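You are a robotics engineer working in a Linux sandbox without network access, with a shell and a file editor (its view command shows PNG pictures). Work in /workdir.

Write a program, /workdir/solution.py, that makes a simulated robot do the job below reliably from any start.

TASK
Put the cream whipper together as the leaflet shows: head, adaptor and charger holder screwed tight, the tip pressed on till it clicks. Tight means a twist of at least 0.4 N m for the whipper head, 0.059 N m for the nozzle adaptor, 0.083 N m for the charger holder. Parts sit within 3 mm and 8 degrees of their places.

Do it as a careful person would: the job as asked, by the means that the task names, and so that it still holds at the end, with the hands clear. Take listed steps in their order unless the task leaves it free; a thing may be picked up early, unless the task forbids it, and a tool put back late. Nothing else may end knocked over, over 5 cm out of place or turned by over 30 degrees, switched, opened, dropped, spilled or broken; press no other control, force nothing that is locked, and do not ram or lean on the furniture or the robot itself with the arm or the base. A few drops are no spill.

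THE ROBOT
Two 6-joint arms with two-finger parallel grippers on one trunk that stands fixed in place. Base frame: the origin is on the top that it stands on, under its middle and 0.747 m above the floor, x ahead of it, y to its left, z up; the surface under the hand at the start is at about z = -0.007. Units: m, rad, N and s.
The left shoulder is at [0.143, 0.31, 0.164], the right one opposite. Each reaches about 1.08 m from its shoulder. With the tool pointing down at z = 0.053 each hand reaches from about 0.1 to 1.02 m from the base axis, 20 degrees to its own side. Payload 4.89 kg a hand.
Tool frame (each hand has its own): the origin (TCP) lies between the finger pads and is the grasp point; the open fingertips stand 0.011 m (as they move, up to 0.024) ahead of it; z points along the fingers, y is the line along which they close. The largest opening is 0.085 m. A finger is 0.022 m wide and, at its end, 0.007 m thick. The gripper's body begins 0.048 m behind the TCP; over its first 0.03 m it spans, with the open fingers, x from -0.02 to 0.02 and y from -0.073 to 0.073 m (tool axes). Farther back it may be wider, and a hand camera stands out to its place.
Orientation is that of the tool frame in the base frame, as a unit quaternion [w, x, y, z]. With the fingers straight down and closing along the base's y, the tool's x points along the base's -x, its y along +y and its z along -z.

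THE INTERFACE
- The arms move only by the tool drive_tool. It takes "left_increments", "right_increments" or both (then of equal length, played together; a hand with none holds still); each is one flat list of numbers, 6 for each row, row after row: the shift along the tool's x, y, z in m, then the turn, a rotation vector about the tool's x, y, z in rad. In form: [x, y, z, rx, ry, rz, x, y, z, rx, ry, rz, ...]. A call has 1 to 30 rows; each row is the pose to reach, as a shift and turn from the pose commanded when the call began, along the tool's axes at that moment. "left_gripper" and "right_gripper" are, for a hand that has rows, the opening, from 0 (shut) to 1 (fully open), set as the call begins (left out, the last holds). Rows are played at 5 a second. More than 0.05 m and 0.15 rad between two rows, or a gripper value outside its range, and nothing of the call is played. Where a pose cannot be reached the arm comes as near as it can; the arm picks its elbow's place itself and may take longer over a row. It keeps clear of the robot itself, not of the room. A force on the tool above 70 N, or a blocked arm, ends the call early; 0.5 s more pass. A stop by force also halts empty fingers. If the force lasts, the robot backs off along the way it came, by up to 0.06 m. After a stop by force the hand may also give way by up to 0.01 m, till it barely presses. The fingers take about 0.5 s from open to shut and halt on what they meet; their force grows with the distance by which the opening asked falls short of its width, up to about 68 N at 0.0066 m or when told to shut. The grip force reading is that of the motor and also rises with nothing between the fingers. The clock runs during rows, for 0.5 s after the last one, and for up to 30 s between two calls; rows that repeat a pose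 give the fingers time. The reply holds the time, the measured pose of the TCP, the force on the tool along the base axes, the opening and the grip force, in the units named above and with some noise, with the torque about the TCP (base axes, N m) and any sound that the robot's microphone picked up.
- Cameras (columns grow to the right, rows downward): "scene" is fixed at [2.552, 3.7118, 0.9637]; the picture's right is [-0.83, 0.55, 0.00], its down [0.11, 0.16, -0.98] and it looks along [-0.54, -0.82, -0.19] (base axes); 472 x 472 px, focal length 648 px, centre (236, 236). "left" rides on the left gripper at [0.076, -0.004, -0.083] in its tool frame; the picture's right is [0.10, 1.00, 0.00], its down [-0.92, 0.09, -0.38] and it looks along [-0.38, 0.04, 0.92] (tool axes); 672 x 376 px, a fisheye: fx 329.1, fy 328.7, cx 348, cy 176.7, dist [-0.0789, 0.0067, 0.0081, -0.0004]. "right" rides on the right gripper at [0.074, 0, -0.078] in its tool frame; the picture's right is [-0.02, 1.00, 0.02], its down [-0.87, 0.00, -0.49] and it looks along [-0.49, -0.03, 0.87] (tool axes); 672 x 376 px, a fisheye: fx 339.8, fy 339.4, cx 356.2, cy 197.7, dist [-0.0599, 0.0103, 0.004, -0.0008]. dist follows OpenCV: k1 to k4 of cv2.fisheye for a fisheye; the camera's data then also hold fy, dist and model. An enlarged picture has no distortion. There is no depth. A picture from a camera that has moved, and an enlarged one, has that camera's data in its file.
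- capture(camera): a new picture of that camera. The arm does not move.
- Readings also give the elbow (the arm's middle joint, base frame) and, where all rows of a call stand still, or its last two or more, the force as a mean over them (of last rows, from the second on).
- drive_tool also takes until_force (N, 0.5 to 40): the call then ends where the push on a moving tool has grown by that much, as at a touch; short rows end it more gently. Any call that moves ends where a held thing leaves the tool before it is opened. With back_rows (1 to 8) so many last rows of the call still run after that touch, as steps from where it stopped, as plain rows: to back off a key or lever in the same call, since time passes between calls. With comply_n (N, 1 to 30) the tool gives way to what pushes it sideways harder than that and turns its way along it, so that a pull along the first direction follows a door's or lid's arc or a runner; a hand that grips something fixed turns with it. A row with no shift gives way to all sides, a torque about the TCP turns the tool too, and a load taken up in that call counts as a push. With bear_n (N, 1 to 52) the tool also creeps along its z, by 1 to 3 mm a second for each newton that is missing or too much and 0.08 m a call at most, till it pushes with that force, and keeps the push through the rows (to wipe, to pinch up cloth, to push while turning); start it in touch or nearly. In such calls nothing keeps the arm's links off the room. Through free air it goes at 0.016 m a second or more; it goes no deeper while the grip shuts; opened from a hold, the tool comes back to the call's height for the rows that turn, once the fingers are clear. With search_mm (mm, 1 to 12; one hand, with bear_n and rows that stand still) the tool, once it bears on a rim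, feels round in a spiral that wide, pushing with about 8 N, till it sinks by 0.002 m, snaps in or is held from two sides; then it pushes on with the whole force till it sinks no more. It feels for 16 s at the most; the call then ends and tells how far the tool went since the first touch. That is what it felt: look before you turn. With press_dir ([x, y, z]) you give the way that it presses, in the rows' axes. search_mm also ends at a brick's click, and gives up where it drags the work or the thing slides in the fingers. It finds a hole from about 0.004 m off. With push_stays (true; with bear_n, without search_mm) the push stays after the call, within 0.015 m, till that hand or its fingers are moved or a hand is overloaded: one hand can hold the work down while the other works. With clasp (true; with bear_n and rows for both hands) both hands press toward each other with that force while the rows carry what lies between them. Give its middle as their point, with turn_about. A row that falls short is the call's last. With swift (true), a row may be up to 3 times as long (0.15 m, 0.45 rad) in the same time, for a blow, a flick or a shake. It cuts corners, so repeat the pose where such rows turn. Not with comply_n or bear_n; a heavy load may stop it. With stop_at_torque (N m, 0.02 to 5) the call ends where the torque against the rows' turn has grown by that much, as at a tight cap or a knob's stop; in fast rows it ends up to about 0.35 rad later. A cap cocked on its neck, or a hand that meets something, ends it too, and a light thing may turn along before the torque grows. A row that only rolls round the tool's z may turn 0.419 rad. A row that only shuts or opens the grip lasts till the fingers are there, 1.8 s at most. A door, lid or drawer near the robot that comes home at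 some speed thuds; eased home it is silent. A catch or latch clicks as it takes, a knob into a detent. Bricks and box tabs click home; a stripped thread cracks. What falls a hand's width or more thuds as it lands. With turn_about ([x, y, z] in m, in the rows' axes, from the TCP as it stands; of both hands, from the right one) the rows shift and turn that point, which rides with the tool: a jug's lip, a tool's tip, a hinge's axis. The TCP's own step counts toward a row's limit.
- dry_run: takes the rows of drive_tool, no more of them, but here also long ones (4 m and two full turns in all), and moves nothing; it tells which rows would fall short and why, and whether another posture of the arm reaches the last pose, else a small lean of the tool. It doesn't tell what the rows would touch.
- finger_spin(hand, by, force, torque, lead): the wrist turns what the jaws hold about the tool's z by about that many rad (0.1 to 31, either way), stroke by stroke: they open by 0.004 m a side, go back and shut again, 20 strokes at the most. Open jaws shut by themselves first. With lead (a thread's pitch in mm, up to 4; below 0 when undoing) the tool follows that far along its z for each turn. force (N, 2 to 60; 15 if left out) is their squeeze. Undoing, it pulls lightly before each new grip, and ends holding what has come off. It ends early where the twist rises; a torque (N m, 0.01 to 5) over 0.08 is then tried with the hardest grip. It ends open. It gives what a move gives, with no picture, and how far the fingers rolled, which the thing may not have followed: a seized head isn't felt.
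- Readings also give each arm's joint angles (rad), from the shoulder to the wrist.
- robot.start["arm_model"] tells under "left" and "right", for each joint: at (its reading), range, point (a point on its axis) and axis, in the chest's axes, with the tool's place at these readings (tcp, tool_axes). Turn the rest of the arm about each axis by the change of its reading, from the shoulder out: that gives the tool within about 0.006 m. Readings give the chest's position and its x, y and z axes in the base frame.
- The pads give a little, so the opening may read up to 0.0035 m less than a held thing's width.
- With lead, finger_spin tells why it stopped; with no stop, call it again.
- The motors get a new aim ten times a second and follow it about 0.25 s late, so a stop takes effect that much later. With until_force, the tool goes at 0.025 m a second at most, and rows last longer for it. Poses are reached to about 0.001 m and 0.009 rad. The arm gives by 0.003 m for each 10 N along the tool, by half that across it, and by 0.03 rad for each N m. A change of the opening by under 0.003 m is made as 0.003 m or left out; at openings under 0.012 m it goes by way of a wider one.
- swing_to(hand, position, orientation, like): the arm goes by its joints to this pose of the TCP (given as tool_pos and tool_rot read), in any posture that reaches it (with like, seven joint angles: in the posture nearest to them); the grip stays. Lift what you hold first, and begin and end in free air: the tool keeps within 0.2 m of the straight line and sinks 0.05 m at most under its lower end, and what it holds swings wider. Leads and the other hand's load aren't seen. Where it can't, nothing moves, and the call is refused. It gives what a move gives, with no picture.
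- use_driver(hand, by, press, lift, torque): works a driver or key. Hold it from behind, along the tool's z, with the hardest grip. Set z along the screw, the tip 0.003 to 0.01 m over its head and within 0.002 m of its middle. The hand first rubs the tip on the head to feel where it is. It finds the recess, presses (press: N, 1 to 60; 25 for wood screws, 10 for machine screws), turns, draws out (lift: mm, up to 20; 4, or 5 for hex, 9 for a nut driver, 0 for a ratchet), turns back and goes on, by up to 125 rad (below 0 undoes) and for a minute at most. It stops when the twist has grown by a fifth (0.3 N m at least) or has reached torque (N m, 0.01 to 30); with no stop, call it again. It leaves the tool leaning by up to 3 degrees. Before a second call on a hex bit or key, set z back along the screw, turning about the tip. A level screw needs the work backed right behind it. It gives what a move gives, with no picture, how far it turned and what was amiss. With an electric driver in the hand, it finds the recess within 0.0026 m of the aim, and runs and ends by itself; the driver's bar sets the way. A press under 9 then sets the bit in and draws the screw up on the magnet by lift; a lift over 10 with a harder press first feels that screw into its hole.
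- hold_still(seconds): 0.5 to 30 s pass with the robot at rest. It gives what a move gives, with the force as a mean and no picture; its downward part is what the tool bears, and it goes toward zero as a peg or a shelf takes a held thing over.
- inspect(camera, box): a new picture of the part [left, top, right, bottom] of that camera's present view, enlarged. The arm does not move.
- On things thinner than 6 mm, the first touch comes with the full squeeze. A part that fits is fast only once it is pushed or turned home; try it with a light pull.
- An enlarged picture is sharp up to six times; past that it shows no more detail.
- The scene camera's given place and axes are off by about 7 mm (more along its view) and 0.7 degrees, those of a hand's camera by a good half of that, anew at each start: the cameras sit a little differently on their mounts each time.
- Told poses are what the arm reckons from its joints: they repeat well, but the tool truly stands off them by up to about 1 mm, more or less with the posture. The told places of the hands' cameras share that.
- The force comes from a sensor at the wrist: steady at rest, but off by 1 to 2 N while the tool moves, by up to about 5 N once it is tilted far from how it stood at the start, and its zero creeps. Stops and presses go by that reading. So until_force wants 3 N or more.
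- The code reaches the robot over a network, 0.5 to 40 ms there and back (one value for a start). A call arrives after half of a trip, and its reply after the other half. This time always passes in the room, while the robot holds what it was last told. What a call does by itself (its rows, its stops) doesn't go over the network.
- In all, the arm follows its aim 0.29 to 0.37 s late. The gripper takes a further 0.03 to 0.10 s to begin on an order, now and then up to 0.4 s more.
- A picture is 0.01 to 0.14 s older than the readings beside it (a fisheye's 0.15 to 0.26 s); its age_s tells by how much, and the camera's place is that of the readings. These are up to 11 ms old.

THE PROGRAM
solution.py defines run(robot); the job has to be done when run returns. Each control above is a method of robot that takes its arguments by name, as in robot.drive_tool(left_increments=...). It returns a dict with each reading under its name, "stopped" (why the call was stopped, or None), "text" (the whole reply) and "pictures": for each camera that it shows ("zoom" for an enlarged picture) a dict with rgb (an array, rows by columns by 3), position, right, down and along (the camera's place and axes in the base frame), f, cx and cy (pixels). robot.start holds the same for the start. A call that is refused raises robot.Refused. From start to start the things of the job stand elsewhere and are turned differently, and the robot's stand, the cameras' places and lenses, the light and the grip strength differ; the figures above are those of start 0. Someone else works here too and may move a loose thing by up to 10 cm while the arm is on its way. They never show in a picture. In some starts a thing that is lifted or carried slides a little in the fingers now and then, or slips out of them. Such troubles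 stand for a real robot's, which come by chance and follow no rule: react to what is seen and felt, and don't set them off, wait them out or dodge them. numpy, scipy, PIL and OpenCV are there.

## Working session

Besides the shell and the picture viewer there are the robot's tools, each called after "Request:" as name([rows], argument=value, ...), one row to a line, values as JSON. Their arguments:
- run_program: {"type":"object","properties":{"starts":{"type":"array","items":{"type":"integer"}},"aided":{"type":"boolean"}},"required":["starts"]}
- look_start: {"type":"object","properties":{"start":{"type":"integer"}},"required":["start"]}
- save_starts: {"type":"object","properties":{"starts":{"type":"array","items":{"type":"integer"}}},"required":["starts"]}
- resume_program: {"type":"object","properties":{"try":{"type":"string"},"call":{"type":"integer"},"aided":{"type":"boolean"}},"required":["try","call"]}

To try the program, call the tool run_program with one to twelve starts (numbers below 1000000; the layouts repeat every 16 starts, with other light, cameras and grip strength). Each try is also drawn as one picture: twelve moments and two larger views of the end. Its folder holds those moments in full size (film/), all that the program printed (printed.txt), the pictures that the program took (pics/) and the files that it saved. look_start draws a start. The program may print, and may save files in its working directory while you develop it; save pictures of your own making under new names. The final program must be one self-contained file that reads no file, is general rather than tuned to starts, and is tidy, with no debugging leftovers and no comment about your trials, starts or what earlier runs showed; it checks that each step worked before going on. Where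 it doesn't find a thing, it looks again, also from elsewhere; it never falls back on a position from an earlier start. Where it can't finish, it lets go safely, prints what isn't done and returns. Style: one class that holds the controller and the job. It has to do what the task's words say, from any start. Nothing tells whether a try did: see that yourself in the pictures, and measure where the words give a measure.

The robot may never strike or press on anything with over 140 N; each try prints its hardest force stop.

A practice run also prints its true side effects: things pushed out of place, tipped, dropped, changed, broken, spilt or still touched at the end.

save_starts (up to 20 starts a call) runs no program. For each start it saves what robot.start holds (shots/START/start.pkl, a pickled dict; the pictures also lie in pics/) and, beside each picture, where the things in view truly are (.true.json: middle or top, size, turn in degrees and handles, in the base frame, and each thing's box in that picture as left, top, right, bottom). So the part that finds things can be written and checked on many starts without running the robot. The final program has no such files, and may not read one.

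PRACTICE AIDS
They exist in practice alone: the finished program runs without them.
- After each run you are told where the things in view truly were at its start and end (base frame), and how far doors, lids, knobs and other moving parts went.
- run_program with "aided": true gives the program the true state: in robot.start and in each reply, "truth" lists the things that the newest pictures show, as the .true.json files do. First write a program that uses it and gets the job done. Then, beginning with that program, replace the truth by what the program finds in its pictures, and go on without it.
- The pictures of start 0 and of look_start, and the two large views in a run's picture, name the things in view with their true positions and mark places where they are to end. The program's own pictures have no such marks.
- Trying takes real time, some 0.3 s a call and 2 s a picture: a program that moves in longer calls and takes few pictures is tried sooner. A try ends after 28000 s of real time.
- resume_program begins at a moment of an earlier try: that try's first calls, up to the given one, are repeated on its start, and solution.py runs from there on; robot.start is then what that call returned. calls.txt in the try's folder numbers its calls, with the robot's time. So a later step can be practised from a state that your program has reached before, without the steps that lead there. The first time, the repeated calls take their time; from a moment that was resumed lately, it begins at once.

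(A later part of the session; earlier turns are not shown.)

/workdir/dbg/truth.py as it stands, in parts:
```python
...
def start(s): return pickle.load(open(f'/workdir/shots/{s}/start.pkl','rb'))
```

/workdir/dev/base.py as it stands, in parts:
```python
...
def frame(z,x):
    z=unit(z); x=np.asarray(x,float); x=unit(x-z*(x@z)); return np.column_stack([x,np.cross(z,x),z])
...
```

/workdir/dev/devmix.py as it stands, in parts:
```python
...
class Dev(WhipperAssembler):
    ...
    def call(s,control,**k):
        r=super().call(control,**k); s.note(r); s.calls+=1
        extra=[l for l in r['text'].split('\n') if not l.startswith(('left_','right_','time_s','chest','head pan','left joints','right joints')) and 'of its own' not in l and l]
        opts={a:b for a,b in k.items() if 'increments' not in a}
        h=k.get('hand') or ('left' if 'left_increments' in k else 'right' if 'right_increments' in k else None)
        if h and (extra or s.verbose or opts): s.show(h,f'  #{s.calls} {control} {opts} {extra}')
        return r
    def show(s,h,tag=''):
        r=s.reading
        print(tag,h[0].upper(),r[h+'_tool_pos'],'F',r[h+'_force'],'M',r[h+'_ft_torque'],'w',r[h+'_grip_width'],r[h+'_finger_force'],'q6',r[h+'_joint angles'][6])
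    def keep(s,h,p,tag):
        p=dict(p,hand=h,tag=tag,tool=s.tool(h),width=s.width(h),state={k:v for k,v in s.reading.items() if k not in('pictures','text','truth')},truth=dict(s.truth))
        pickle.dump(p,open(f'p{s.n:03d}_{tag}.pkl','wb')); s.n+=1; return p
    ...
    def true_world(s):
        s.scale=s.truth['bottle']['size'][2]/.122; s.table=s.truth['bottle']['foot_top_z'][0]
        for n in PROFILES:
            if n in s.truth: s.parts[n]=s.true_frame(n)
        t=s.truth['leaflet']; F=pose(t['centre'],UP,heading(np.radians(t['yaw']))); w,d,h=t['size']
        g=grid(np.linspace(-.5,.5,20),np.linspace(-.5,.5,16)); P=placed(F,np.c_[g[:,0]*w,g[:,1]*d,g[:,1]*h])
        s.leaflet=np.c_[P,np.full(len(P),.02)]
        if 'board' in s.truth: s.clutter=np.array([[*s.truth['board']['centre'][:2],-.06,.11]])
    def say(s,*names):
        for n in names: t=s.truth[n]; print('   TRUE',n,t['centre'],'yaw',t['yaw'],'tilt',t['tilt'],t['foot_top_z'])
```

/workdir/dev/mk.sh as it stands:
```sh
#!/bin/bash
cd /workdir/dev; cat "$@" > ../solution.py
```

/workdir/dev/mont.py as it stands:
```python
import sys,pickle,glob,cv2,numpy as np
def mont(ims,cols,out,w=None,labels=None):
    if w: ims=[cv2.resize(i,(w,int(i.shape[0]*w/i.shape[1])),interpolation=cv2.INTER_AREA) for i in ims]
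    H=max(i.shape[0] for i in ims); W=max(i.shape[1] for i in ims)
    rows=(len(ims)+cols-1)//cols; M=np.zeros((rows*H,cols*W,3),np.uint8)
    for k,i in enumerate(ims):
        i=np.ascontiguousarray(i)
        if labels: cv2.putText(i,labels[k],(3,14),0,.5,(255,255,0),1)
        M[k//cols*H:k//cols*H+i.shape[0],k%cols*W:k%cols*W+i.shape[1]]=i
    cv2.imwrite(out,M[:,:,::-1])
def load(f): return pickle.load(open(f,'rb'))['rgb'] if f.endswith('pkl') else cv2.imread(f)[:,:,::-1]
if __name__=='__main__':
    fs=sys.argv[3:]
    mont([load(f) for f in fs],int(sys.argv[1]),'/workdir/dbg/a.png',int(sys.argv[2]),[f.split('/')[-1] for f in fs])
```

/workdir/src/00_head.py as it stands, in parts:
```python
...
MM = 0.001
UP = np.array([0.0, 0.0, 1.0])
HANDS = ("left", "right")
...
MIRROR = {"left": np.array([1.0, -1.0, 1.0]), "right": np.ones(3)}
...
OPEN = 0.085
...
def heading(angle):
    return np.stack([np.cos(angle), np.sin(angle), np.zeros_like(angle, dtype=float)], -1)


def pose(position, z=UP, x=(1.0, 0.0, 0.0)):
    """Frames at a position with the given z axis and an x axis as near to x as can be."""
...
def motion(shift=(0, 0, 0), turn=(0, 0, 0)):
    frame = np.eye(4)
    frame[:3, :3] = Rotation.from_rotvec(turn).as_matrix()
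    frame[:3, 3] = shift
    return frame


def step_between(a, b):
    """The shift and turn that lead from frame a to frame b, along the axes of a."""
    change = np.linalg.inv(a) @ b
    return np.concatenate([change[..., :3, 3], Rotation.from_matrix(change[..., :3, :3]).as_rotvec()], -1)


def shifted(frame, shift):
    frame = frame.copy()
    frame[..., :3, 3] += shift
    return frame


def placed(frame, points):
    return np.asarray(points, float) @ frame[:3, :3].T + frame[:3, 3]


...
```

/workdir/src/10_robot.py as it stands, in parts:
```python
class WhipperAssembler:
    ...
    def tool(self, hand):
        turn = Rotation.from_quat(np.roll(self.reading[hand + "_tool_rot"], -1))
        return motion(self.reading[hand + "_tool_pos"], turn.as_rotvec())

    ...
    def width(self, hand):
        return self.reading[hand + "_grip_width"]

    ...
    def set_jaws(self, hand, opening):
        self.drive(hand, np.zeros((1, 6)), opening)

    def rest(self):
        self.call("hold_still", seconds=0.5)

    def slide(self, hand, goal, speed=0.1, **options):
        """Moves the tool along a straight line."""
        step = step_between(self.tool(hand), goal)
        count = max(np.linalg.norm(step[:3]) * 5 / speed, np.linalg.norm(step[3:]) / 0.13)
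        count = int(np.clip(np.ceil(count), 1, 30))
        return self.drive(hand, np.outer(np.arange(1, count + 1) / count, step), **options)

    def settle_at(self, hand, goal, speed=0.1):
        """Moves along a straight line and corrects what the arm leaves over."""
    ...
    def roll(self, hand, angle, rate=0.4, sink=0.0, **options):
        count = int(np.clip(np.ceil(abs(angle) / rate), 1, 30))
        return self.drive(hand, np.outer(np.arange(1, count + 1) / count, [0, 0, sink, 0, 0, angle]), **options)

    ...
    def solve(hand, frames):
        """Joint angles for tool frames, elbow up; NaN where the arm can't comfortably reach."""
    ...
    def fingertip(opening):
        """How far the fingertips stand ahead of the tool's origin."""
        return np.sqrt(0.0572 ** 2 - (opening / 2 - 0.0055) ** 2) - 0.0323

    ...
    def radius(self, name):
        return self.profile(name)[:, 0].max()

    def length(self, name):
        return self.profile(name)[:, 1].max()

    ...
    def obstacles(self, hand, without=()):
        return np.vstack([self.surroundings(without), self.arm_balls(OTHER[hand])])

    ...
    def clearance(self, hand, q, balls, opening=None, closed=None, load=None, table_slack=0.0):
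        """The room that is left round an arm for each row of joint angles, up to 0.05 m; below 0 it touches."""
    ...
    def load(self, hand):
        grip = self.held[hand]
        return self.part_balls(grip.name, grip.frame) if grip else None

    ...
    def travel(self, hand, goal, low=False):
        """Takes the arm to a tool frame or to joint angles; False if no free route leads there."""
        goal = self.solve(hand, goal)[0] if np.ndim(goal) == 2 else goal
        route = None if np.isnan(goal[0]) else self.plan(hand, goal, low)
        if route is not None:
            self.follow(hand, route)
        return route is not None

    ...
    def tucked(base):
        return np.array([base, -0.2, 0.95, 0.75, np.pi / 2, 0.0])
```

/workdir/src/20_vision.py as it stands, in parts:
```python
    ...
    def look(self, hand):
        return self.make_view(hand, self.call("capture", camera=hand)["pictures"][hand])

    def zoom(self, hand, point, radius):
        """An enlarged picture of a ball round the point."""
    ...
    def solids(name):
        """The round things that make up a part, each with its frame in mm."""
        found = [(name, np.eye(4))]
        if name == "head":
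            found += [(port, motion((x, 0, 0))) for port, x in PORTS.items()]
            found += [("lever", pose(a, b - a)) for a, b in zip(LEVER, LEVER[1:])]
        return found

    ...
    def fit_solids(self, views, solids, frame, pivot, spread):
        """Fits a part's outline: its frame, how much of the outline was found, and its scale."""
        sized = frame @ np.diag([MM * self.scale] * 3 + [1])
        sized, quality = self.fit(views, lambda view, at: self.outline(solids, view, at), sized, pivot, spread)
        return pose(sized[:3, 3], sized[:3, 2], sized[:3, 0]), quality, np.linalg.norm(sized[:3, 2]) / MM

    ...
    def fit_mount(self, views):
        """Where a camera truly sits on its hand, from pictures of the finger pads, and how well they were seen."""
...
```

```bash
cd /workdir/dev && cat > exp.py <<'E'

class Exp(Dev):
    def setup(s,sign):
        s.true_world()
        for n,k in sign.items():
            F=s.parts[n]; c=placed(F,UP*s.length(n)/2); a=F[:3,2]*k; s.parts[n]=pose(c-a*s.length(n)/2,a,UP)
        for h in HANDS: s.slide(h,shifted(s.tool(h),UP*max(0,.37-s.tool(h)[2,3])))
        for h in sorted(HANDS,key=lambda h:-s.tool(h)[1,3]*MIRROR[h][1]):
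            print(s.travel(h,pose(np.array([.24,-.25,.38])*MIRROR[h],-UP,(-1,0,0))))
        for h in HANDS:
            s.rest(); v=s.look(h); t=v.tone[::4,::4].reshape(-1,3); t=t[(t[:,0]<-.08)&(t[:,1]<-.03)]; s.table_tone[h]=np.median(t,0)
            s.mount[h],q=s.fit_mount([s.zoom(h,placed(s.tool(h),[0,y*.046,-.005]),.028) for y in(-1,1)]); print(h,s.table_tone[h],q)
    def snap(s,h,P,r,tag):
        s.rest(); v=s.zoom(h,P,r); s.keep(h,v.lens,tag); return v
    def see(s,h,n,z=0):
        F=s.parts[n]; mid=placed(F,UP*s.length(n)*(.9 if n in('bottle','head') else .5)); lying=abs(F[2,2])<.5
        v=s.snap(h,mid,{'bottle':.045,'head':.045,'gasket':.032}.get(n,s.length(n)*.6+.005),n)
        G,q,_=s.fit_solids([v],s.solids(n),F,pose(mid),[2*MM,2*MM,z*MM,0,0,.1*(lying or n=='head'),0])
        print('see',n,'q %.2f'%q,G[:3,3]*1e3,(G-F)[:3,3]*1e3); s.parts[n]=G; return G
    def inhand(s,h):
        g=s.held[h]; n=g.name; T=s.tool(h); F=T@g.frame
        v=s.snap(h,placed(F,UP*s.length(n)/2),max(.03,s.length(n)*.6,s.radius(n)*1.6),n+'_held')
        G,q,_=s.fit_solids([v],s.solids(n),F,T@motion((0,0,.015)),[1*MM,.4*MM,1*MM,.01,.05,.03*(n=='head'),0])
        print('held',n,'q %.2f'%q,step_between(T@motion(g.frame[:3,3]),T@motion(g.frame[:3,3])@np.linalg.inv(motion(g.frame[:3,3]))@np.linalg.inv(T)@G@np.linalg.inv(g.frame)@motion(g.frame[:3,3]))*[1e3,1e3,1e3,57,57,57]); g.frame=np.linalg.inv(T)@G
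    def best(s,h,F,without,opening,closed=None):
        q=s.solve(h,F); c=s.clearance(h,q,s.obstacles(h,without),opening,closed,table_slack=.05)
        c=np.minimum(c,.012)-.001*np.abs(np.nan_to_num(q[:,5])); i=np.argmax(c); print('clear',c[i]); return F[i]
    def toppick(s,h,n,tipz,width,squeeze,angles=None):
        ang=np.radians(np.arange(0,360,15)) if angles is None else angles
        G=s.best(h,pose(s.parts[n][:3,3]+UP*(tipz+s.fingertip(width)),-UP,heading(ang)),[n],width+.016,width)
        s.set_jaws(h,OPEN); assert s.travel(h,shifted(G,UP*.07)); old=s.parts[n]; new=s.see(h,n); G=new@np.linalg.inv(old)@G
        s.set_jaws(h,width+.016); s.settle_at(h,G); s.set_jaws(h,max(0,width-squeeze)); s.rest(); s.show(h,'grip')
        s.held[h]=SimpleNamespace(name=n,frame=np.linalg.inv(s.tool(h))@s.parts[n],carried=True)
        s.slide(h,shifted(G,UP*.07)); s.inhand(h); s.show(h,'lifted'); s.say(n)
    def hold(s,h,az,tilt,height,up):
        z=heading(np.radians(az))*np.cos(np.radians(tilt))-UP*np.sin(np.radians(tilt))
        G=pose(s.parts['bottle'][:3,3]+UP*height-z*.012,z,UP*up)
        assert s.travel(h,shifted(G,-z*.05)); s.settle_at(h,G); s.set_jaws(h,0); s.rest(); s.show(h,'hold')
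    def over(s,h,P,angles=None,without=()):
        g=s.held[h]; ang=np.radians(np.arange(0,360,15)) if angles is None else angles
        return s.best(h,pose(P,UP,heading(ang))@np.linalg.inv(g.frame),['bottle','gasket','head',*without],s.width(h)+.01,s.width(h))
    def watch(s,h,tag,*names):
        s.snap(h,s.parts['bottle'][:3,3]+UP*.135,.045,tag); s.say(*names)
E
cat > e5.py <<'E'
def run(robot):
    d=Exp(robot); d.setup({'holder':1,'adaptor':-1,'tip':-1}); W,H='left','right'
    print(d.travel(H,d.tucked(.3)))
    B=d.parts['bottle'][:3,3]
    V=d.best(W,pose(B+UP*.19,-UP,heading(np.radians(np.arange(0,360,15)))),[],OPEN); assert d.travel(W,V); d.see(W,'bottle')
    d.hold(H,110,0,.072,1); d.see(W,'bottle',1); d.say('bottle')
    d.toppick(W,'gasket',.004,.044,.002)
    B=d.parts['bottle'][:3,3]
    G=d.over(W,B+UP*(.122-.0065)); assert d.travel(W,shifted(G,UP*.03)); d.inhand(W); d.verbose=True
    d.settle_at(W,shifted(G,UP*.009)); d.watch(H,'g0','gasket')
    d.slide(W,shifted(G,-UP*.002),.01,until_force=4); d.rest(); d.show(W); d.watch(H,'g1','gasket')
    d.set_jaws(W,.06); d.slide(W,shifted(G,UP*.04)); d.watch(H,'g2','gasket'); d.watch(W,'g3','gasket','bottle')
    d.parts['gasket']=pose(B+UP*.1155); d.verbose=False
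    a=np.arctan2(*d.parts['head'][1::-1,0])
    d.toppick(W,'head',.006,.0542,.06,np.array([a+np.pi/2,a-np.pi/2]))
    G=d.over(W,B+UP*.125); assert d.travel(W,shifted(G,UP*.03)); d.inhand(W); d.verbose=True
    d.settle_at(W,shifted(G,UP*.003)); d.watch(H,'h0','head')
    d.slide(W,shifted(G,-UP*.025),.01,until_force=5); d.rest(); d.show(W); d.watch(H,'h1','head','gasket')
    d.call('finger_spin',hand=W,by=15,force=30,torque=.6,lead=2.5); d.watch(H,'h2','head','gasket','bottle')
    d.slide(W,shifted(d.tool(W),UP*.06)); d.watch(W,'h3','head')
E
cat > x.sh <<'E'
#!/bin/bash
cd /workdir/dev; ./mk.sh ../src/00_head.py ../src/10_robot.py ../src/20_vision.py devmix.py exp.py "$@"
E
chmod +x x.sh; ./x.sh e5.py
```

```text
(no output)
```

Request:
run_program(starts=[2], aided=true)

```text
start 2: the program ran to its end; ended at 156 s after 98 calls; force stops 0; side effects: whipper bottle is still touched; picture: runs/008_start2/film.png
truly, at the start (base frame, m): whipper bottle middle [0.174, -0.05, 0.055], turned 169.0 degrees; head gasket middle [0.218, 0.086, -0.001], turned 171.0 degrees; valve piston middle [0.472, 0.073, 0.005], turned -18.0 degrees; gas charger middle [0.291, 0.095, 0.024], turned -32.0 degrees; whipper head middle [0.392, 0.113, 0.014], turned -67.0 degrees; nozzle adaptor middle [0.106, 0.025, 0.003], turned -166.0 degrees; charger holder middle [0.251, 0.317, 0.006], turned 2.0 degrees; piping tip middle [0.243, -0.054, 0.002], turned 50.0 degrees; leaflet middle [0.616, 0.045, 0.135], turned -85.0 degrees; grey drying board middle [0.341, -0.067, 0.001], turned -56.0 degrees
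truly, at the end (base frame, m): whipper bottle middle [0.173, -0.05, 0.055], turned 170.0 degrees; head gasket middle [0.217, 0.086, -0.001], turned 172.0 degrees; valve piston middle [0.472, 0.073, 0.005], turned -18.0 degrees; gas charger middle [0.291, 0.095, 0.024], turned -32.0 degrees; whipper head middle [0.171, -0.038, 0.132], turned 10.0 degrees; nozzle adaptor middle [0.106, 0.025, 0.003], turned -166.0 degrees; charger holder middle [0.251, 0.317, 0.006], turned 2.0 degrees; piping tip middle [0.243, -0.054, 0.002], turned 50.0 degrees; grey drying board middle [0.341, -0.067, 0.001], turned -56.0 degrees; leaflet middle [0.616, 0.045, 0.135], turned -85.0 degrees
lt 0 [-0.006, 0.116]
clear 0.01113289496711515
  #62 drive_tool {'left_gripper': 1.0} [] L [0.1739, -0.0505, 0.1753] F [0.0, -0.1, -0.7] M [0.02, -0.01, -0.02] w 0.0851 0.1 q6 -0.007
see head q 0.51 [381.7092 108.6794  -6.    ] [0.295  0.1728 0.    ]
  #66 drive_tool {'left_gripper': 0.8258823529411764} [] L [0.3813, 0.1088, 0.0911] F [0.0, -0.1, 0.0] M [0.01, -0.01, 0.0] w 0.0703 0.0 q6 0.867
  #73 drive_tool {'left_gripper': 0.0} [] L [0.3816, 0.1087, 0.0208] F [0.3, 0.2, -0.3] M [-0.02, -0.01, -0.02] w 0.0544 54.2 q6 0.873
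grip L [0.3816, 0.1087, 0.0208] F [0.3, 0.1, -0.1] M [-0.02, 0.01, -0.01] w 0.0544 53.8 q6 0.873
held head q 0.48 [-0.6531 -0.0393  0.2679 -0.15   -0.4744 -0.0307]
lifted L [0.382, 0.1081, 0.0903] F [-0.1, 0.5, -1.0] M [-0.08, -0.01, -0.03] w 0.0544 54.7 q6 0.864
   TRUE head [0.392, 0.112, 0.083] yaw -67.0 tilt 1 [0.063, 0.103]
clear 0.011993369497491038
held head q 0.55 [0.1055 0.0782 0.1658 0.1546 0.0168 0.0419]
  #81 drive_tool {} [] L [0.1733, -0.05, 0.1483] F [-0.3, 0.0, -0.9] M [0.01, -0.05, -0.01] w 0.0544 54.1 q6 0.007
  #83 drive_tool {} [] L [0.1733, -0.0502, 0.1479] F [0.2, 0.0, -0.8] M [0.0, 0.03, -0.02] w 0.0544 54.0 q6 0.012
  #85 drive_tool {} [] L [0.1732, -0.0502, 0.1486] F [0.1, 0.2, -0.7] M [-0.03, 0.02, 0.0] w 0.0544 54.3 q6 0.012
   TRUE head [0.179, -0.06, 0.141] yaw -150.0 tilt 1 [0.121, 0.162]
  #89 drive_tool {'until_force': 5} ["stopped in row 7 (left hand): the force on the tool changed by as much as was asked; the commanded pose now lies on the row's line, as far along as the tool got"] L [0.1737, -0.0498, 0.14] F [-1.6, 1.2, 2.3] M [0.05, -0.24, 0.03] w 0.0544 54.5 q6 0.007
 L [0.1737, -0.0497, 0.1401] F [-2.4, 0.5, 2.1] M [0.46, -0.62, -0.03] w 0.0544 54.4 q6 0.007
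   TRUE head [0.179, -0.06, 0.133] yaw -150.0 tilt 0 [0.113, 0.153]
   TRUE gasket [0.217, 0.086, -0.001] yaw 172.0 tilt 0 [-0.006, 0.003]
  #93 finger_spin {'hand': 'left', 'by': 15, 'force': 30, 'torque': 0.6, 'lead': 2.5} ['fingers rolled: 14.992', 'strokes: 6'] L [0.1746, -0.0498, 0.1403] F [-0.1, 0.3, -0.1] M [-0.06, -0.01, -0.03] w 0.0684 0.2 q6 -2.442
   TRUE head [0.171, -0.038, 0.132] yaw 10.0 tilt 0 [0.112, 0.152]
   TRUE gasket [0.217, 0.086, -0.001] yaw 172.0 tilt 0 [-0.006, 0.003]
   TRUE bottle [0.173, -0.05, 0.055] yaw 170.0 tilt 0 [-0.006, 0.117]
  #96 drive_tool {} [] L [0.1744, -0.0499, 0.2003] F [-0.2, 0.3, 0.6] M [-0.04, -0.03, -0.04] w 0.0684 0.1 q6 -2.442
   TRUE head [0.171, -0.038, 0.132] yaw 10.0 tilt 0 [0.112, 0.152]
```

```bash
cd /workdir/dev && head -42 ../runs/008_start2/printed.txt | cut -c1-230; python3 mont.py 5 336 ../runs/008_start2/p*.pkl
```

```text
True
True
left [-0.1436 -0.1373  5.2198] 0.8301088990505502
right [-0.1706 -0.1648  5.0142] 0.8504533018736472
True
clear 0.011995104905150433
see bottle q 0.46 [174.13   -50.8818  -6.    ] [ 0.13   -0.8818  0.    ]
  #25 drive_tool {'right_gripper': 0.0} [] R [0.1781, -0.0621, 0.0661] F [-0.5, 0.7, -3.5] M [0.43, 0.26, -0.08] w 0.0562 54.6 q6 0.012
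hold R [0.1781, -0.0621, 0.0661] F [-0.9, 0.5, -2.9] M [0.43, 0.21, -0.08] w 0.0562 54.8 q6 0.012
see bottle q 0.51 [173.7061 -50.5792  -6.6551] [-0.4238  0.3026 -0.6551]
   TRUE bottle [0.173, -0.05, 0.055] yaw 169.0 tilt 0 [-0.006, 0.116]
clear 0.011972411968347224
  #29 drive_tool {'left_gripper': 1.0} [] L [0.1735, -0.0507, 0.1838] F [-0.1, 0.2, 0.2] M [-0.03, -0.01, -0.01] w 0.0851 0.0 q6 0.007
see gasket q 0.79 [218.4527  85.351   -6.    ] [ 0.4527 -0.649   0.    ]
  #33 drive_tool {'left_gripper': 0.7058823529411764} [] L [0.2178, 0.0866, 0.0909] F [0.0, 0.5, 0.2] M [-0.08, 0.0, 0.0] w 0.0603 0.1 q6 -0.024
  #36 drive_tool {'left_gripper': 0.49411764705882344} [] L [0.2185, 0.0854, 0.0204] F [0.0, 0.1, -0.2] M [-0.01, -0.01, -0.01] w 0.0429 0.6 q6 -0.035
grip L [0.2185, 0.0854, 0.0204] F [0.0, -0.1, 0.2] M [0.03, 0.0, -0.01] w 0.0425 0.1 q6 -0.035
held gasket q 0.02 [ 0.4165  0.089   0.3808 -0.0178 -0.0205 -0.    ]
lifted L [0.2183, 0.0848, 0.0903] F [0.0, 0.3, -0.3] M [-0.04, 0.0, -0.02] w 0.0425 0.1 q6 -0.023
   TRUE gasket [0.217, 0.086, -0.001] yaw 172.0 tilt 0 [-0.006, 0.003]
clear 0.011999588345950475
held gasket q 0.03 [ 0.5714  0.3263  0.1913 -0.0094  0.4066 -0.    ]
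  #44 drive_tool {} [] L [0.1733, -0.0513, 0.1449] F [0.1, 0.2, 0.0] M [-0.02, 0.02, -0.02] w 0.0425 0.0 q6 -0.003
  #46 drive_tool {} [] L [0.1743, -0.0508, 0.1449] F [0.3, -0.1, 0.1] M [0.01, 0.06, -0.01] w 0.0425 0.1 q6 0.0
  #48 drive_tool {} [] L [0.1742, -0.0507, 0.1439] F [0.1, -0.2, 0.2] M [0.04, 0.02, 0.0] w 0.0425 0.0 q6 0.003
   TRUE gasket [0.217, 0.086, -0.001] yaw 172.0 tilt 0 [-0.006, 0.003]
  #52 drive_tool {'until_force': 4} ["stopped in row 6 (left hand): the force on the tool changed by as much as was asked; the commanded pose now lies on the row's line, as far along as the tool got"] L [0.1744, -0.0514, 0.1381] F
 L [0.1744, -0.0514, 0.1381] F [0.3, 0.4, 0.7] M [-0.01, -0.02, -0.02] w 0.0425 0.6 q6 0.005
   TRUE gasket [0.217, 0.086, -0.001] yaw 172.0 tilt 0 [-0.006, 0.003]
  #56 drive_tool {'left_gripper': 0.7058823529411764} [] L [0.1743, -0.0513, 0.1381] F [0.2, 0.4, 0.2] M [-0.05, 0.01, -0.02] w 0.0603 0.0 q6 0.005
  #57 drive_tool {} [] L [0.1739, -0.0505, 0.1753] F [0.1, -0.3, -0.2] M [0.06, 0.01, -0.02] w 0.0603 0.1 q6 -0.003
   TRUE gasket [0.217, 0.086, -0.001] yaw 172.0 tilt 0 [-0.006, 0.003]
   TRUE gasket [0.217, 0.086, -0.001] yaw 172.0 tilt 0 [-0.006, 0.003]
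   TRUE bottle [0.173, -0.05, 0.055] yaw 169.0 tilt 0 [-0.006, 0.116]
clear 0.01113289496711515
  #62 drive_tool {'left_gripper': 1.0} [] L [0.1739, -0.0505, 0.1753] F [0.0, -0.1, -0.7] M [0.02, -0.01, -0.02] w 0.0851 0.1 q6 -0.007
see head q 0.51 [381.7092 108.6794  -6.    ] [0.295  0.1728 0.    ]
  #66 drive_tool {'left_gripper': 0.8258823529411764} [] L [0.3813, 0.1088, 0.0911] F [0.0, -0.1, 0.0] M [0.01, -0.01, 0.0] w 0.0703 0.0 q6 0.867
  #73 drive_tool {'left_gripper': 0.0} [] L [0.3816, 0.1087, 0.0208] F [0.3, 0.2, -0.3] M [-0.02, -0.01, -0.02] w 0.0544 54.2 q6 0.873
grip L [0.3816, 0.1087, 0.0208] F [0.3, 0.1, -0.1] M [-0.02, 0.01, -0.01] w 0.0544 53.8 q6 0.873
held head q 0.48 [-0.6531 -0.0393  0.2679 -0.15   -0.4744 -0.0307]
lifted L [0.382, 0.1081, 0.0903] F [-0.1, 0.5, -1.0] M [-0.08, -0.01, -0.03] w 0.0544 54.7 q6 0.864
```

View /workdir/dbg/a.png

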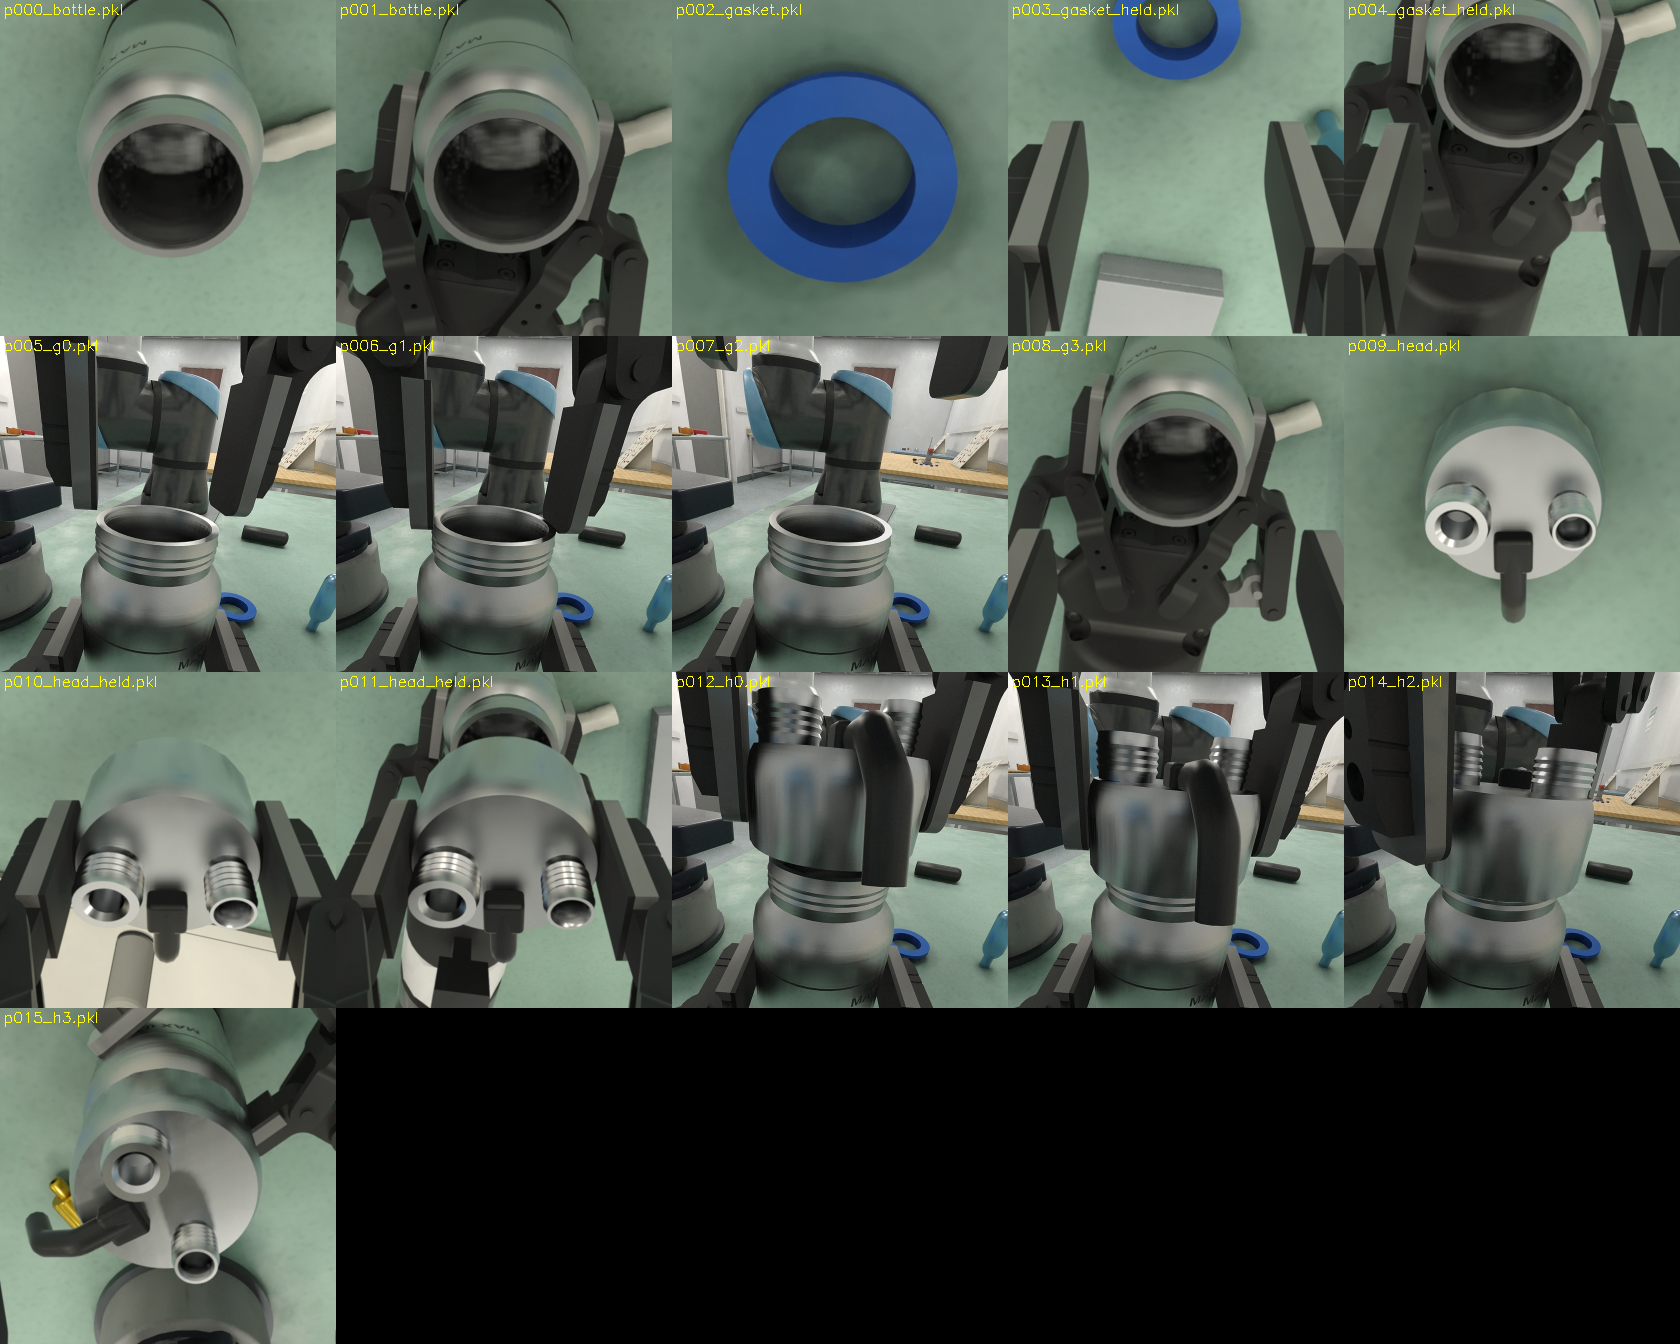

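```bash
cd /workdir/dev && python3 - <<'E'
import pickle
s=pickle.load(open('../shots/2/start.pkl','rb')); print(s['arm_model']['left'])
E
cat > e6.py <<'E'
def run(robot):
    d=Exp(robot); d.setup({'holder':1,'adaptor':-1,'tip':-1}); W,H='left','right'
    print(d.travel(H,d.tucked(.3)))
    B=d.parts['bottle'][:3,3]
    V=d.best(W,pose(B+UP*.19,-UP,heading(np.radians(np.arange(0,360,15)))),[],OPEN); assert d.travel(W,V); d.see(W,'bottle')
    d.hold(H,110,0,.072,1); d.see(W,'bottle',1); d.say('bottle')
    n='gasket'
    G=d.best(W,pose(d.parts[n][:3,3]+UP*(.003+d.fingertip(.044)),-UP,heading(np.radians(np.arange(0,360,15)))),[n],.06,.04)
    assert d.travel(W,shifted(G,UP*.07)); old=d.parts[n]; G=d.see(W,n)@np.linalg.inv(old)@G; P=d.parts[n][:3,3]
    d.set_jaws(W,.06); d.settle_at(W,G)
    for w in (.042,.038,.034,.028):
        d.set_jaws(W,w); d.snap(W,P,.035,'sq'); d.show(W)
    d.slide(W,shifted(G,UP*.006)); d.snap(W,P,.035,'up'); d.say(n); d.slide(W,G); d.set_jaws(W,.06)
    d.slide(W,shifted(G,UP*.05)); P=d.see(W,n)[:3,3]
    G=pose(P+G[:3,1]*.0153+UP*(.004+d.fingertip(.0133)),-UP,G[:3,0])
    d.set_jaws(W,.0195); d.settle_at(W,shifted(G,UP*.012)); d.settle_at(W,G,.03); d.snap(W,P,.035,'wall0')
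    d.set_jaws(W,.0125); d.snap(W,P,.035,'wall1'); d.show(W)
    d.set_jaws(W,0); d.snap(W,P,.035,'wall2'); d.show(W)
    d.held[W]=SimpleNamespace(name=n,frame=np.linalg.inv(d.tool(W))@d.parts[n],carried=True)
    d.slide(W,shifted(G,UP*.07)); d.inhand(W); d.show(W,'lifted'); d.say(n)
    B=d.parts['bottle'][:3,3]
    G=d.over(W,B+UP*(.122-.0065)); assert d.travel(W,shifted(G,UP*.03)); d.inhand(W); d.verbose=True
    G=d.over(W,B+UP*(.122-.0065))
    d.settle_at(W,shifted(G,UP*.009)); d.watch(H,'g0','gasket')
    d.slide(W,shifted(G,-UP*.002),.01,until_force=4); d.rest(); d.show(W); d.watch(H,'g1','gasket')
    d.set_jaws(W,.0195); d.slide(W,shifted(G,UP*.04)); d.watch(H,'g2','gasket'); d.watch(W,'g3','gasket','bottle')
    d.parts['gasket']=pose(B+UP*.1155); d.verbose=False
    a=np.arctan2(*d.parts['head'][1::-1,0])
    d.toppick(W,'head',.006,.0542,.06,np.array([a+np.pi/2,a-np.pi/2]))
    G=d.over(W,B+UP*.125); G=G@motion(turn=(0,0,(2.8)*1))
    assert d.travel(W,shifted(G,UP*.03)); d.show(W,'q6 sign'); G=G@motion(turn=(0,0,-5.6)); assert d.travel(W,shifted(G,UP*.03),low=True); d.inhand(W); d.verbose=True
    G=pose(B+UP*.125,UP,(G@d.held[W].frame)[:3,0])@np.linalg.inv(d.held[W].frame)
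    d.settle_at(W,shifted(G,UP*.003)); d.watch(H,'h0','head')
    d.slide(W,shifted(G,-UP*.025),.01,until_force=5); d.rest(); d.show(W); d.watch(H,'h1','head','gasket')
    for k in range(8):
        stop=False
        for j in range(3 if k==0 else 2):
            stop=d.roll(W,np.pi/2,.3,bear_n=6,stop_at_torque=.55)['stopped']
            if stop: break
        d.watch(H,'h2','head','gasket','bottle'); d.show(W)
        if stop: break
        T=d.tool(W); d.set_jaws(W,.068); d.slide(W,shifted(T,UP*.034)); d.roll(W,-np.pi); d.settle_at(W,T@motion(turn=(0,0,-np.pi))); d.set_jaws(W,0)
    d.set_jaws(W,.068)
    d.slide(W,shifted(d.tool(W),UP*.06)); d.watch(W,'h3','head')
E
./x.sh e6.py
```

```text
{'at': [-0.07767, -0.22777, 0.0, 1.69541, 1.46782, 1.57132, -0.07784], 'range': [[-2.96706, 2.96706], [-1.65806, 1.95477], [0.0, 0.0], [0.03491, 2.86234], [-1.15192, 4.76475], [-2.96706, 2.96706], [-3.05433, 3.05433]], 'point': [[0.06, 0.42, 0.0], [0.0707, 0.2824, 0.0], [0.0707, 0.2824, 0.0], [-0.0351, 0.4056, 0.4141], [0.3536, 0.4358, 0.4544], [0.3635, 0.3092, 0.4544], [0.4632, 0.317, 0.3544]], 'axis': [[0.0, 0.0, -1.0], [-0.0775, 0.997, 0.0], [0.0, 0.0, 0.0], [-0.0775, 0.997, 0.0], [0.0775, -0.997, 0.0], [0.997, 0.0775, 0.0002], [-0.0001, -0.0006, 1.0]], 'slides': [False, False, False, False, False, False, False], 'tcp': [0.4632, 0.3171, 0.2124], 'tool_axes': [[-1.0, 0.0003, -0.0001], [0.0003, 1.0, 0.0006], [0.0001, 0.0006, -1.0]]}
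```

Request:
run_program(starts=[2], aided=true)

```text
start 2: the program ran to its end; ended at 306 s after 244 calls; force stops 0; side effects: whipper bottle is still touched; whipper gasket is still touched; picture: runs/009_start2/film.png
truly, at the start (base frame, m): whipper bottle middle [0.174, -0.05, 0.055], turned 169.0 degrees; head gasket middle [0.218, 0.086, -0.001], turned 171.0 degrees; valve piston middle [0.472, 0.073, 0.005], turned -18.0 degrees; gas charger middle [0.291, 0.095, 0.024], turned -32.0 degrees; whipper head middle [0.392, 0.113, 0.014], turned -67.0 degrees; nozzle adaptor middle [0.106, 0.025, 0.003], turned -166.0 degrees; charger holder middle [0.251, 0.317, 0.006], turned 2.0 degrees; piping tip middle [0.243, -0.054, 0.002], turned 50.0 degrees; leaflet middle [0.616, 0.045, 0.135], turned -85.0 degrees; grey drying board middle [0.341, -0.067, 0.001], turned -56.0 degrees
truly, at the end (base frame, m): whipper bottle middle [0.175, -0.05, 0.056], turned 161.0 degrees; head gasket middle [0.14, -0.046, 0.199], turned 109.0 degrees; valve piston middle [0.472, 0.073, 0.005], turned -18.0 degrees; gas charger middle [0.291, 0.095, 0.024], turned -32.0 degrees; whipper head middle [0.174, -0.035, 0.124], turned 8.0 degrees; nozzle adaptor middle [0.106, 0.025, 0.003], turned -166.0 degrees; charger holder middle [0.251, 0.317, 0.006], turned 2.0 degrees; piping tip middle [0.243, -0.054, 0.002], turned 50.0 degrees; grey drying board middle [0.341, -0.067, 0.001], turned -56.0 degrees; leaflet middle [0.616, 0.045, 0.135], turned -85.0 degrees
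w 0.0533 54.4 q6 1.152
  #223 drive_tool {'bear_n': 6, 'stop_at_torque': 0.55} [] L [0.1744, -0.0464, 0.1465] F [0.1, -1.1, 8.8] M [-0.19, 1.16, -0.01] w 0.0529 54.9 q6 -0.421
  #224 drive_tool {'bear_n': 6, 'stop_at_torque': 0.55} [] L [0.1737, -0.0446, 0.147] F [0.6, 0.4, 6.8] M [1.15, 0.58, 0.01] w 0.0525 54.8 q6 -1.977
   TRUE head [0.161, -0.047, 0.126] yaw 103.0 tilt 4 [0.104, 0.148]
   TRUE gasket [0.17, -0.019, 0.135] yaw 25.0 tilt 65 [0.105, 0.165]
   TRUE bottle [0.174, -0.048, 0.057] yaw 171.0 tilt 4 [-0.007, 0.12]
 L [0.1737, -0.0445, 0.147] F [1.4, -0.4, 6.7] M [1.27, 0.6, -0.04] w 0.0525 54.4 q6 -1.979
  #227 drive_tool {'left_gripper': 0.8} [] L [0.174, -0.0456, 0.1469] F [-0.2, 0.4, 0.1] M [-0.08, -0.01, -0.02] w 0.0684 0.2 q6 -1.979
  #228 drive_tool {} [] L [0.173, -0.0429, 0.1785] F [0.1, 0.4, -0.6] M [-0.06, 0.02, -0.04] w 0.0684 0.1 q6 -1.986
  #229 drive_tool {} [] L [0.173, -0.0427, 0.1783] F [-0.3, 0.3, 0.0] M [-0.03, -0.04, -0.03] w 0.0684 0.0 q6 1.155
  #230 drive_tool {} [] L [0.1736, -0.0443, 0.1472] F [0.2, 0.1, 0.5] M [-0.02, 0.04, -0.02] w 0.0684 0.0 q6 1.166
  #232 drive_tool {} [] L [0.1737, -0.0443, 0.1473] F [0.0, 0.3, 0.2] M [-0.04, 0.0, -0.02] w 0.0684 0.0 q6 1.166
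  #234 drive_tool {} [] L [0.1742, -0.0451, 0.147] F [0.4, 0.6, 0.0] M [-0.08, 0.05, -0.02] w 0.0684 0.0 q6 1.154
  #236 drive_tool {'left_gripper': 0.0} [] L [0.1738, -0.0457, 0.1484] F [3.1, -6.8, 0.5] M [-0.06, 0.28, 0.0] w 0.0514 53.5 q6 1.155
  #237 drive_tool {'bear_n': 6, 'stop_at_torque': 0.55} [] L [0.1749, -0.046, 0.1479] F [0.1, -1.8, 3.7] M [0.09, -1.0, 0.39] w 0.0514 52.5 q6 -0.382
  #238 drive_tool {'bear_n': 6, 'stop_at_torque': 0.55} ['stopped in row 3 (left hand): the torque grew by the amount asked; the commanded pose is now the measured one'] L [0.1748, -0.0468, 0.1485] F [0.0, -0.1, 2.7] M [-0.09, 0.14, -0.39] w 0.0507 50.4 q6 -0.559
   TRUE head [0.173, -0.035, 0.124] yaw 8.0 tilt 3 [0.103, 0.146]
   TRUE gasket [0.149, -0.047, 0.136] yaw 109.0 tilt 63 [0.107, 0.166]
   TRUE bottle [0.175, -0.05, 0.056] yaw 162.0 tilt 3 [-0.007, 0.119]
 L [0.175, -0.0466, 0.1485] F [-1.7, 1.4, 5.1] M [-0.2, 0.0, -0.34] w 0.0507 50.3 q6 -0.538
  #241 drive_tool {'left_gripper': 0.8} [] L [0.1747, -0.0464, 0.1474] F [0.4, -0.1, -0.3] M [0.02, 0.04, -0.02] w 0.0681 0.2 q6 -0.532
  #242 drive_tool {} [] L [0.1744, -0.046, 0.2078] F [0.1, 0.4, -0.1] M [-0.07, 0.03, -0.05] w 0.0681 0.0 q6 -0.532
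   TRUE head [0.174, -0.035, 0.124] yaw 8.0 tilt 3 [0.102, 0.147]
```

```bash
cd /workdir/dev && sed -n 13,75p ../runs/009_start2/printed.txt | grep -v '{} \[\]' | cut -c1-200; grep 'TRUE head' ../runs/009_start2/printed.txt; python3 mont.py 6 280 ../runs/009_start2/p0{0[3-9],1*,2[0-6]}*.pkl
```

```text
see gasket q 0.76 [218.4232  85.4897  -6.    ] [ 0.4232 -0.5103  0.    ]
  #32 drive_tool {'left_gripper': 0.7058823529411764} [] L [0.2181, 0.0863, 0.09] F [-0.1, 0.3, -0.2] M [-0.04, -0.03, -0.01] w 0.0603 0.0 q6 -0.035
  #39 drive_tool {'left_gripper': 0.49411764705882355} [] L [0.2175, 0.0855, 0.0198] F [-0.3, 0.0, -0.4] M [-0.01, -0.05, 0.0] w 0.0425 0.1 q6 -0.023
 L [0.2175, 0.0856, 0.0197] F [-0.1, -0.1, -0.2] M [0.0, -0.03, 0.0] w 0.0425 0.3 q6 -0.023
  #42 drive_tool {'left_gripper': 0.44705882352941173} [] L [0.2175, 0.0856, 0.0199] F [-0.2, 0.1, 0.2] M [0.0, -0.05, 0.0] w 0.0377 0.3 q6 -0.023
 L [0.2175, 0.0855, 0.0199] F [-0.1, -0.2, -0.3] M [0.03, -0.02, 0.0] w 0.0381 1.3 q6 -0.023
  #45 drive_tool {'left_gripper': 0.4} [] L [0.2175, 0.0855, 0.0199] F [-0.4, 0.2, 0.7] M [0.01, -0.05, -0.01] w 0.034 0.4 q6 -0.023
 L [0.2175, 0.0855, 0.0199] F [-0.1, 0.0, -0.1] M [0.0, -0.03, 0.0] w 0.034 0.8 q6 -0.023
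  #48 drive_tool {'left_gripper': 0.32941176470588235} [] L [0.2175, 0.0855, 0.02] F [-0.2, 0.2, 0.8] M [0.0, -0.01, 0.0] w 0.0285 1.5 q6 -0.023
 L [0.2175, 0.0856, 0.02] F [-0.4, 0.0, 0.1] M [-0.01, -0.07, 0.0] w 0.0285 0.9 q6 -0.023
   TRUE gasket [0.219, 0.085, 0.004] yaw 174.0 tilt 0 [-0.001, 0.009]
  #55 drive_tool {'left_gripper': 0.7058823529411764} [] L [0.2184, 0.0857, 0.0199] F [0.0, 0.1, -0.1] M [-0.01, -0.01, -0.02] w 0.0599 0.1 q6 -0.033
see gasket q 0.77 [218.8633  85.084   -6.    ] [ 0.4401 -0.4057  0.    ]
  #59 drive_tool {'left_gripper': 0.22941176470588234} [] L [0.2184, 0.0857, 0.0695] F [-0.3, 0.2, -0.3] M [-0.03, -0.06, -0.03] w 0.02 0.0 q6 -0.024
  #72 drive_tool {'left_gripper': 0.14705882352941177} [] L [0.2299, 0.0954, 0.0235] F [0.1, 0.0, 0.2] M [0.02, 0.01, -0.01] w 0.0118 0.0 q6 -0.068
 L [0.2299, 0.0954, 0.0235] F [-0.1, 0.1, 0.8] M [0.03, 0.01, -0.02] w 0.0118 0.1 q6 -0.068
  #75 drive_tool {'left_gripper': 0.0} [] L [0.23, 0.0953, 0.0236] F [-0.3, 0.0, -0.4] M [0.02, -0.05, -0.01] w 0.0118 49.6 q6 -0.068
 L [0.2299, 0.0953, 0.0236] F [-0.2, 0.0, 0.0] M [0.01, -0.03, -0.02] w 0.0118 49.8 q6 -0.068
held gasket q 0.69 [-1.297  -0.7699  0.3974 -0.019  -0.2937 -0.    ]
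lifted L [0.2292, 0.0966, 0.0924] F [0.1, -0.3, -0.1] M [0.03, 0.02, -0.02] w 0.0118 49.3 q6 -0.079
   TRUE gasket [0.218, 0.085, 0.067] yaw 175.0 tilt 0 [0.063, 0.072]
clear 0.011974071396838796
held gasket q 0.69 [ 0.3876  0.3525 -0.2788 -0.1341  0.0346 -0.    ]
clear 0.011973461778028056
   TRUE gasket [0.174, -0.05, 0.123] yaw 161.0 tilt 0 [0.118, 0.128]
  #92 drive_tool {'until_force': 4} ["stopped in row 5 (left hand): the force on the tool changed by as much as was asked; the commanded pose now lies on the row's line, as far along as the tool got"]
 L [0.1879, -0.0422, 0.1447] F [0.4, -1.2, -2.5] M [-0.01, -0.01, 0.02] w 0.0118 49.2 q6 -0.023
   TRUE gasket [0.174, -0.05, 0.12] yaw 161.0 tilt 0 [0.115, 0.125]
  #96 drive_tool {'left_gripper': 0.22941176470588234} [] L [0.1879, -0.042, 0.1453] F [1.4, 1.8, 1.6] M [0.02, -0.03, -0.04] w 0.0196 0.1 q6 -0.023
   TRUE gasket [0.17, -0.053, 0.153] yaw 161.0 tilt 1 [0.147, 0.158]
   TRUE gasket [0.17, -0.053, 0.153] yaw 161.0 tilt 1 [0.147, 0.158]
   TRUE bottle [0.174, -0.049, 0.055] yaw 169.0 tilt 0 [-0.006, 0.116]
clear 0.01113289496711515
  #102 drive_tool {'left_gripper': 1.0} [] L [0.1881, -0.0425, 0.1776] F [0.0, 0.1, -0.5] M [-0.01, 0.0, -0.03] w 0.0847 0.0 q6 -0.028
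see head q 0.48 [381.7043 108.535   -6.    ] [0.2901 0.0284 0.    ]
  #106 drive_tool {'left_gripper': 0.8258823529411764} [] L [0.3818, 0.1071, 0.0902] F [-0.1, 0.2, 0.3] M [-0.02, -0.02, -0.02] w 0.0699 0.1 q6 0.867
  #113 drive_tool {'left_gripper': 0.0} [] L [0.3828, 0.1076, 0.0213] F [1.3, -2.7, 3.9] M [-0.4, -0.15, -0.05] w 0.0622 54.8 q6 0.866
grip L [0.3828, 0.1076, 0.0213] F [1.0, -3.2, 4.1] M [-0.33, -0.17, -0.06] w 0.0622 54.9 q6 0.866
held head q 0.12 [-0.0456  0.207  -0.5508  0.7223 -1.5998 -2.3549]
lifted L [0.3815, 0.1091, 0.0882] F [0.2, 0.4, -1.4] M [-0.06, 0.02, -0.01] w 0.0611 54.5 q6 0.871
   TRUE head [0.392, 0.118, 0.082] yaw -63.0 tilt 0 [0.062, 0.102]
clear 0.01196598975372458
q6 sign L [0.1739, -0.0523, 0.1749] F [-0.1, 0.1, -0.9] M [-0.01, 0.0, -0.01] w 0.0603 54.4 q6 -2.833
held head q 0.21 [-2.3107  0.2225  0.0569  1.302  -1.7142 -0.8319]
   TRUE head [0.172, -0.038, 0.141] yaw 9.0 tilt 4 [0.119, 0.164]
  #134 drive_tool {'until_force': 5} ["stopped in row 7 (left hand): the force on the tool changed by as much as was asked; the commanded pose now lies on the row's line, as far along as the tool got"
 L [0.1773, -0.0496, 0.1395] F [-0.3, 0.1, 0.1] M [0.0, -0.06, -0.03] w 0.0603 54.2 q6 2.728
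   TRUE head [0.172, -0.037, 0.133] yaw 10.0 tilt 3 [0.112, 0.155]
   TRUE gasket [0.204, -0.046, 0.129] yaw -78.0 tilt 83 [0.098, 0.16]
  #138 drive_tool {'bear_n': 6, 'stop_at_torque': 0.55} [] L [0.1754, -0.0503, 0.1406] F [-7.2, 0.3, 9.2] M [0.18, 0.25, 0.02] w 0.0603 54.9 q6 1.166
  #139 drive_tool {'bear_n': 6, 'stop_at_torque': 0.55} [] L [0.1752, -0.0483, 0.1401] F [-7.0, 5.8, 5.0] M [0.17, 0.07, 0.01] w 0.0603 54.8 q6 -0.408
  #140 drive_tool {'bear_n': 6, 'stop_at_torque': 0.55} [] L [0.1766, -0.0477, 0.1386] F [-3.6, 6.2, 3.4] M [0.74, -0.15, -0.08] w 0.0603 54.3 q6 -1.977
   TRUE head [0.163, -0.053, 0.133] yaw 100.0 tilt 0 [0.113, 0.153]
   TRUE gasket [0.172, -0.021, 0.128] yaw 12.0 tilt 84 [0.096, 0.159]
   TRUE bottle [0.175, -0.051, 0.055] yaw 169.0 tilt 0 [-0.006, 0.117]
 L [0.1768, -0.048, 0.1387] F [-6.7, 16.4, 18.2] M [0.32, -0.01, -0.05] w 0.0603 54.7 q6 -1.979
   TRUE head [0.392, 0.118, 0.082] yaw -63.0 tilt 0 [0.062, 0.102]
   TRUE head [0.172, -0.038, 0.141] yaw 9.0 tilt 4 [0.119, 0.164]
   TRUE head [0.172, -0.037, 0.133] yaw 10.0 tilt 3 [0.112, 0.155]
   TRUE head [0.163, -0.053, 0.133] yaw 100.0 tilt 0 [0.113, 0.153]
   TRUE head [0.188, -0.047, 0.132] yaw -80.0 tilt 1 [0.112, 0.152]
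   TRUE head [0.163, -0.052, 0.13] yaw 100.0 tilt 1 [0.11, 0.151]
   TRUE head [0.185, -0.047, 0.129] yaw -80.0 tilt 1 [0.109, 0.15]
   TRUE head [0.162, -0.048, 0.128] yaw 101.0 tilt 3 [0.107, 0.149]
   TRUE head [0.185, -0.046, 0.126] yaw -77.0 tilt 1 [0.106, 0.147]
   TRUE head [0.161, -0.047, 0.126] yaw 103.0 tilt 4 [0.104, 0.148]
   TRUE head [0.173, -0.035, 0.124] yaw 8.0 tilt 3 [0.103, 0.146]
   TRUE head [0.174, -0.035, 0.124] yaw 8.0 tilt 3 [0.102, 0.147]
```

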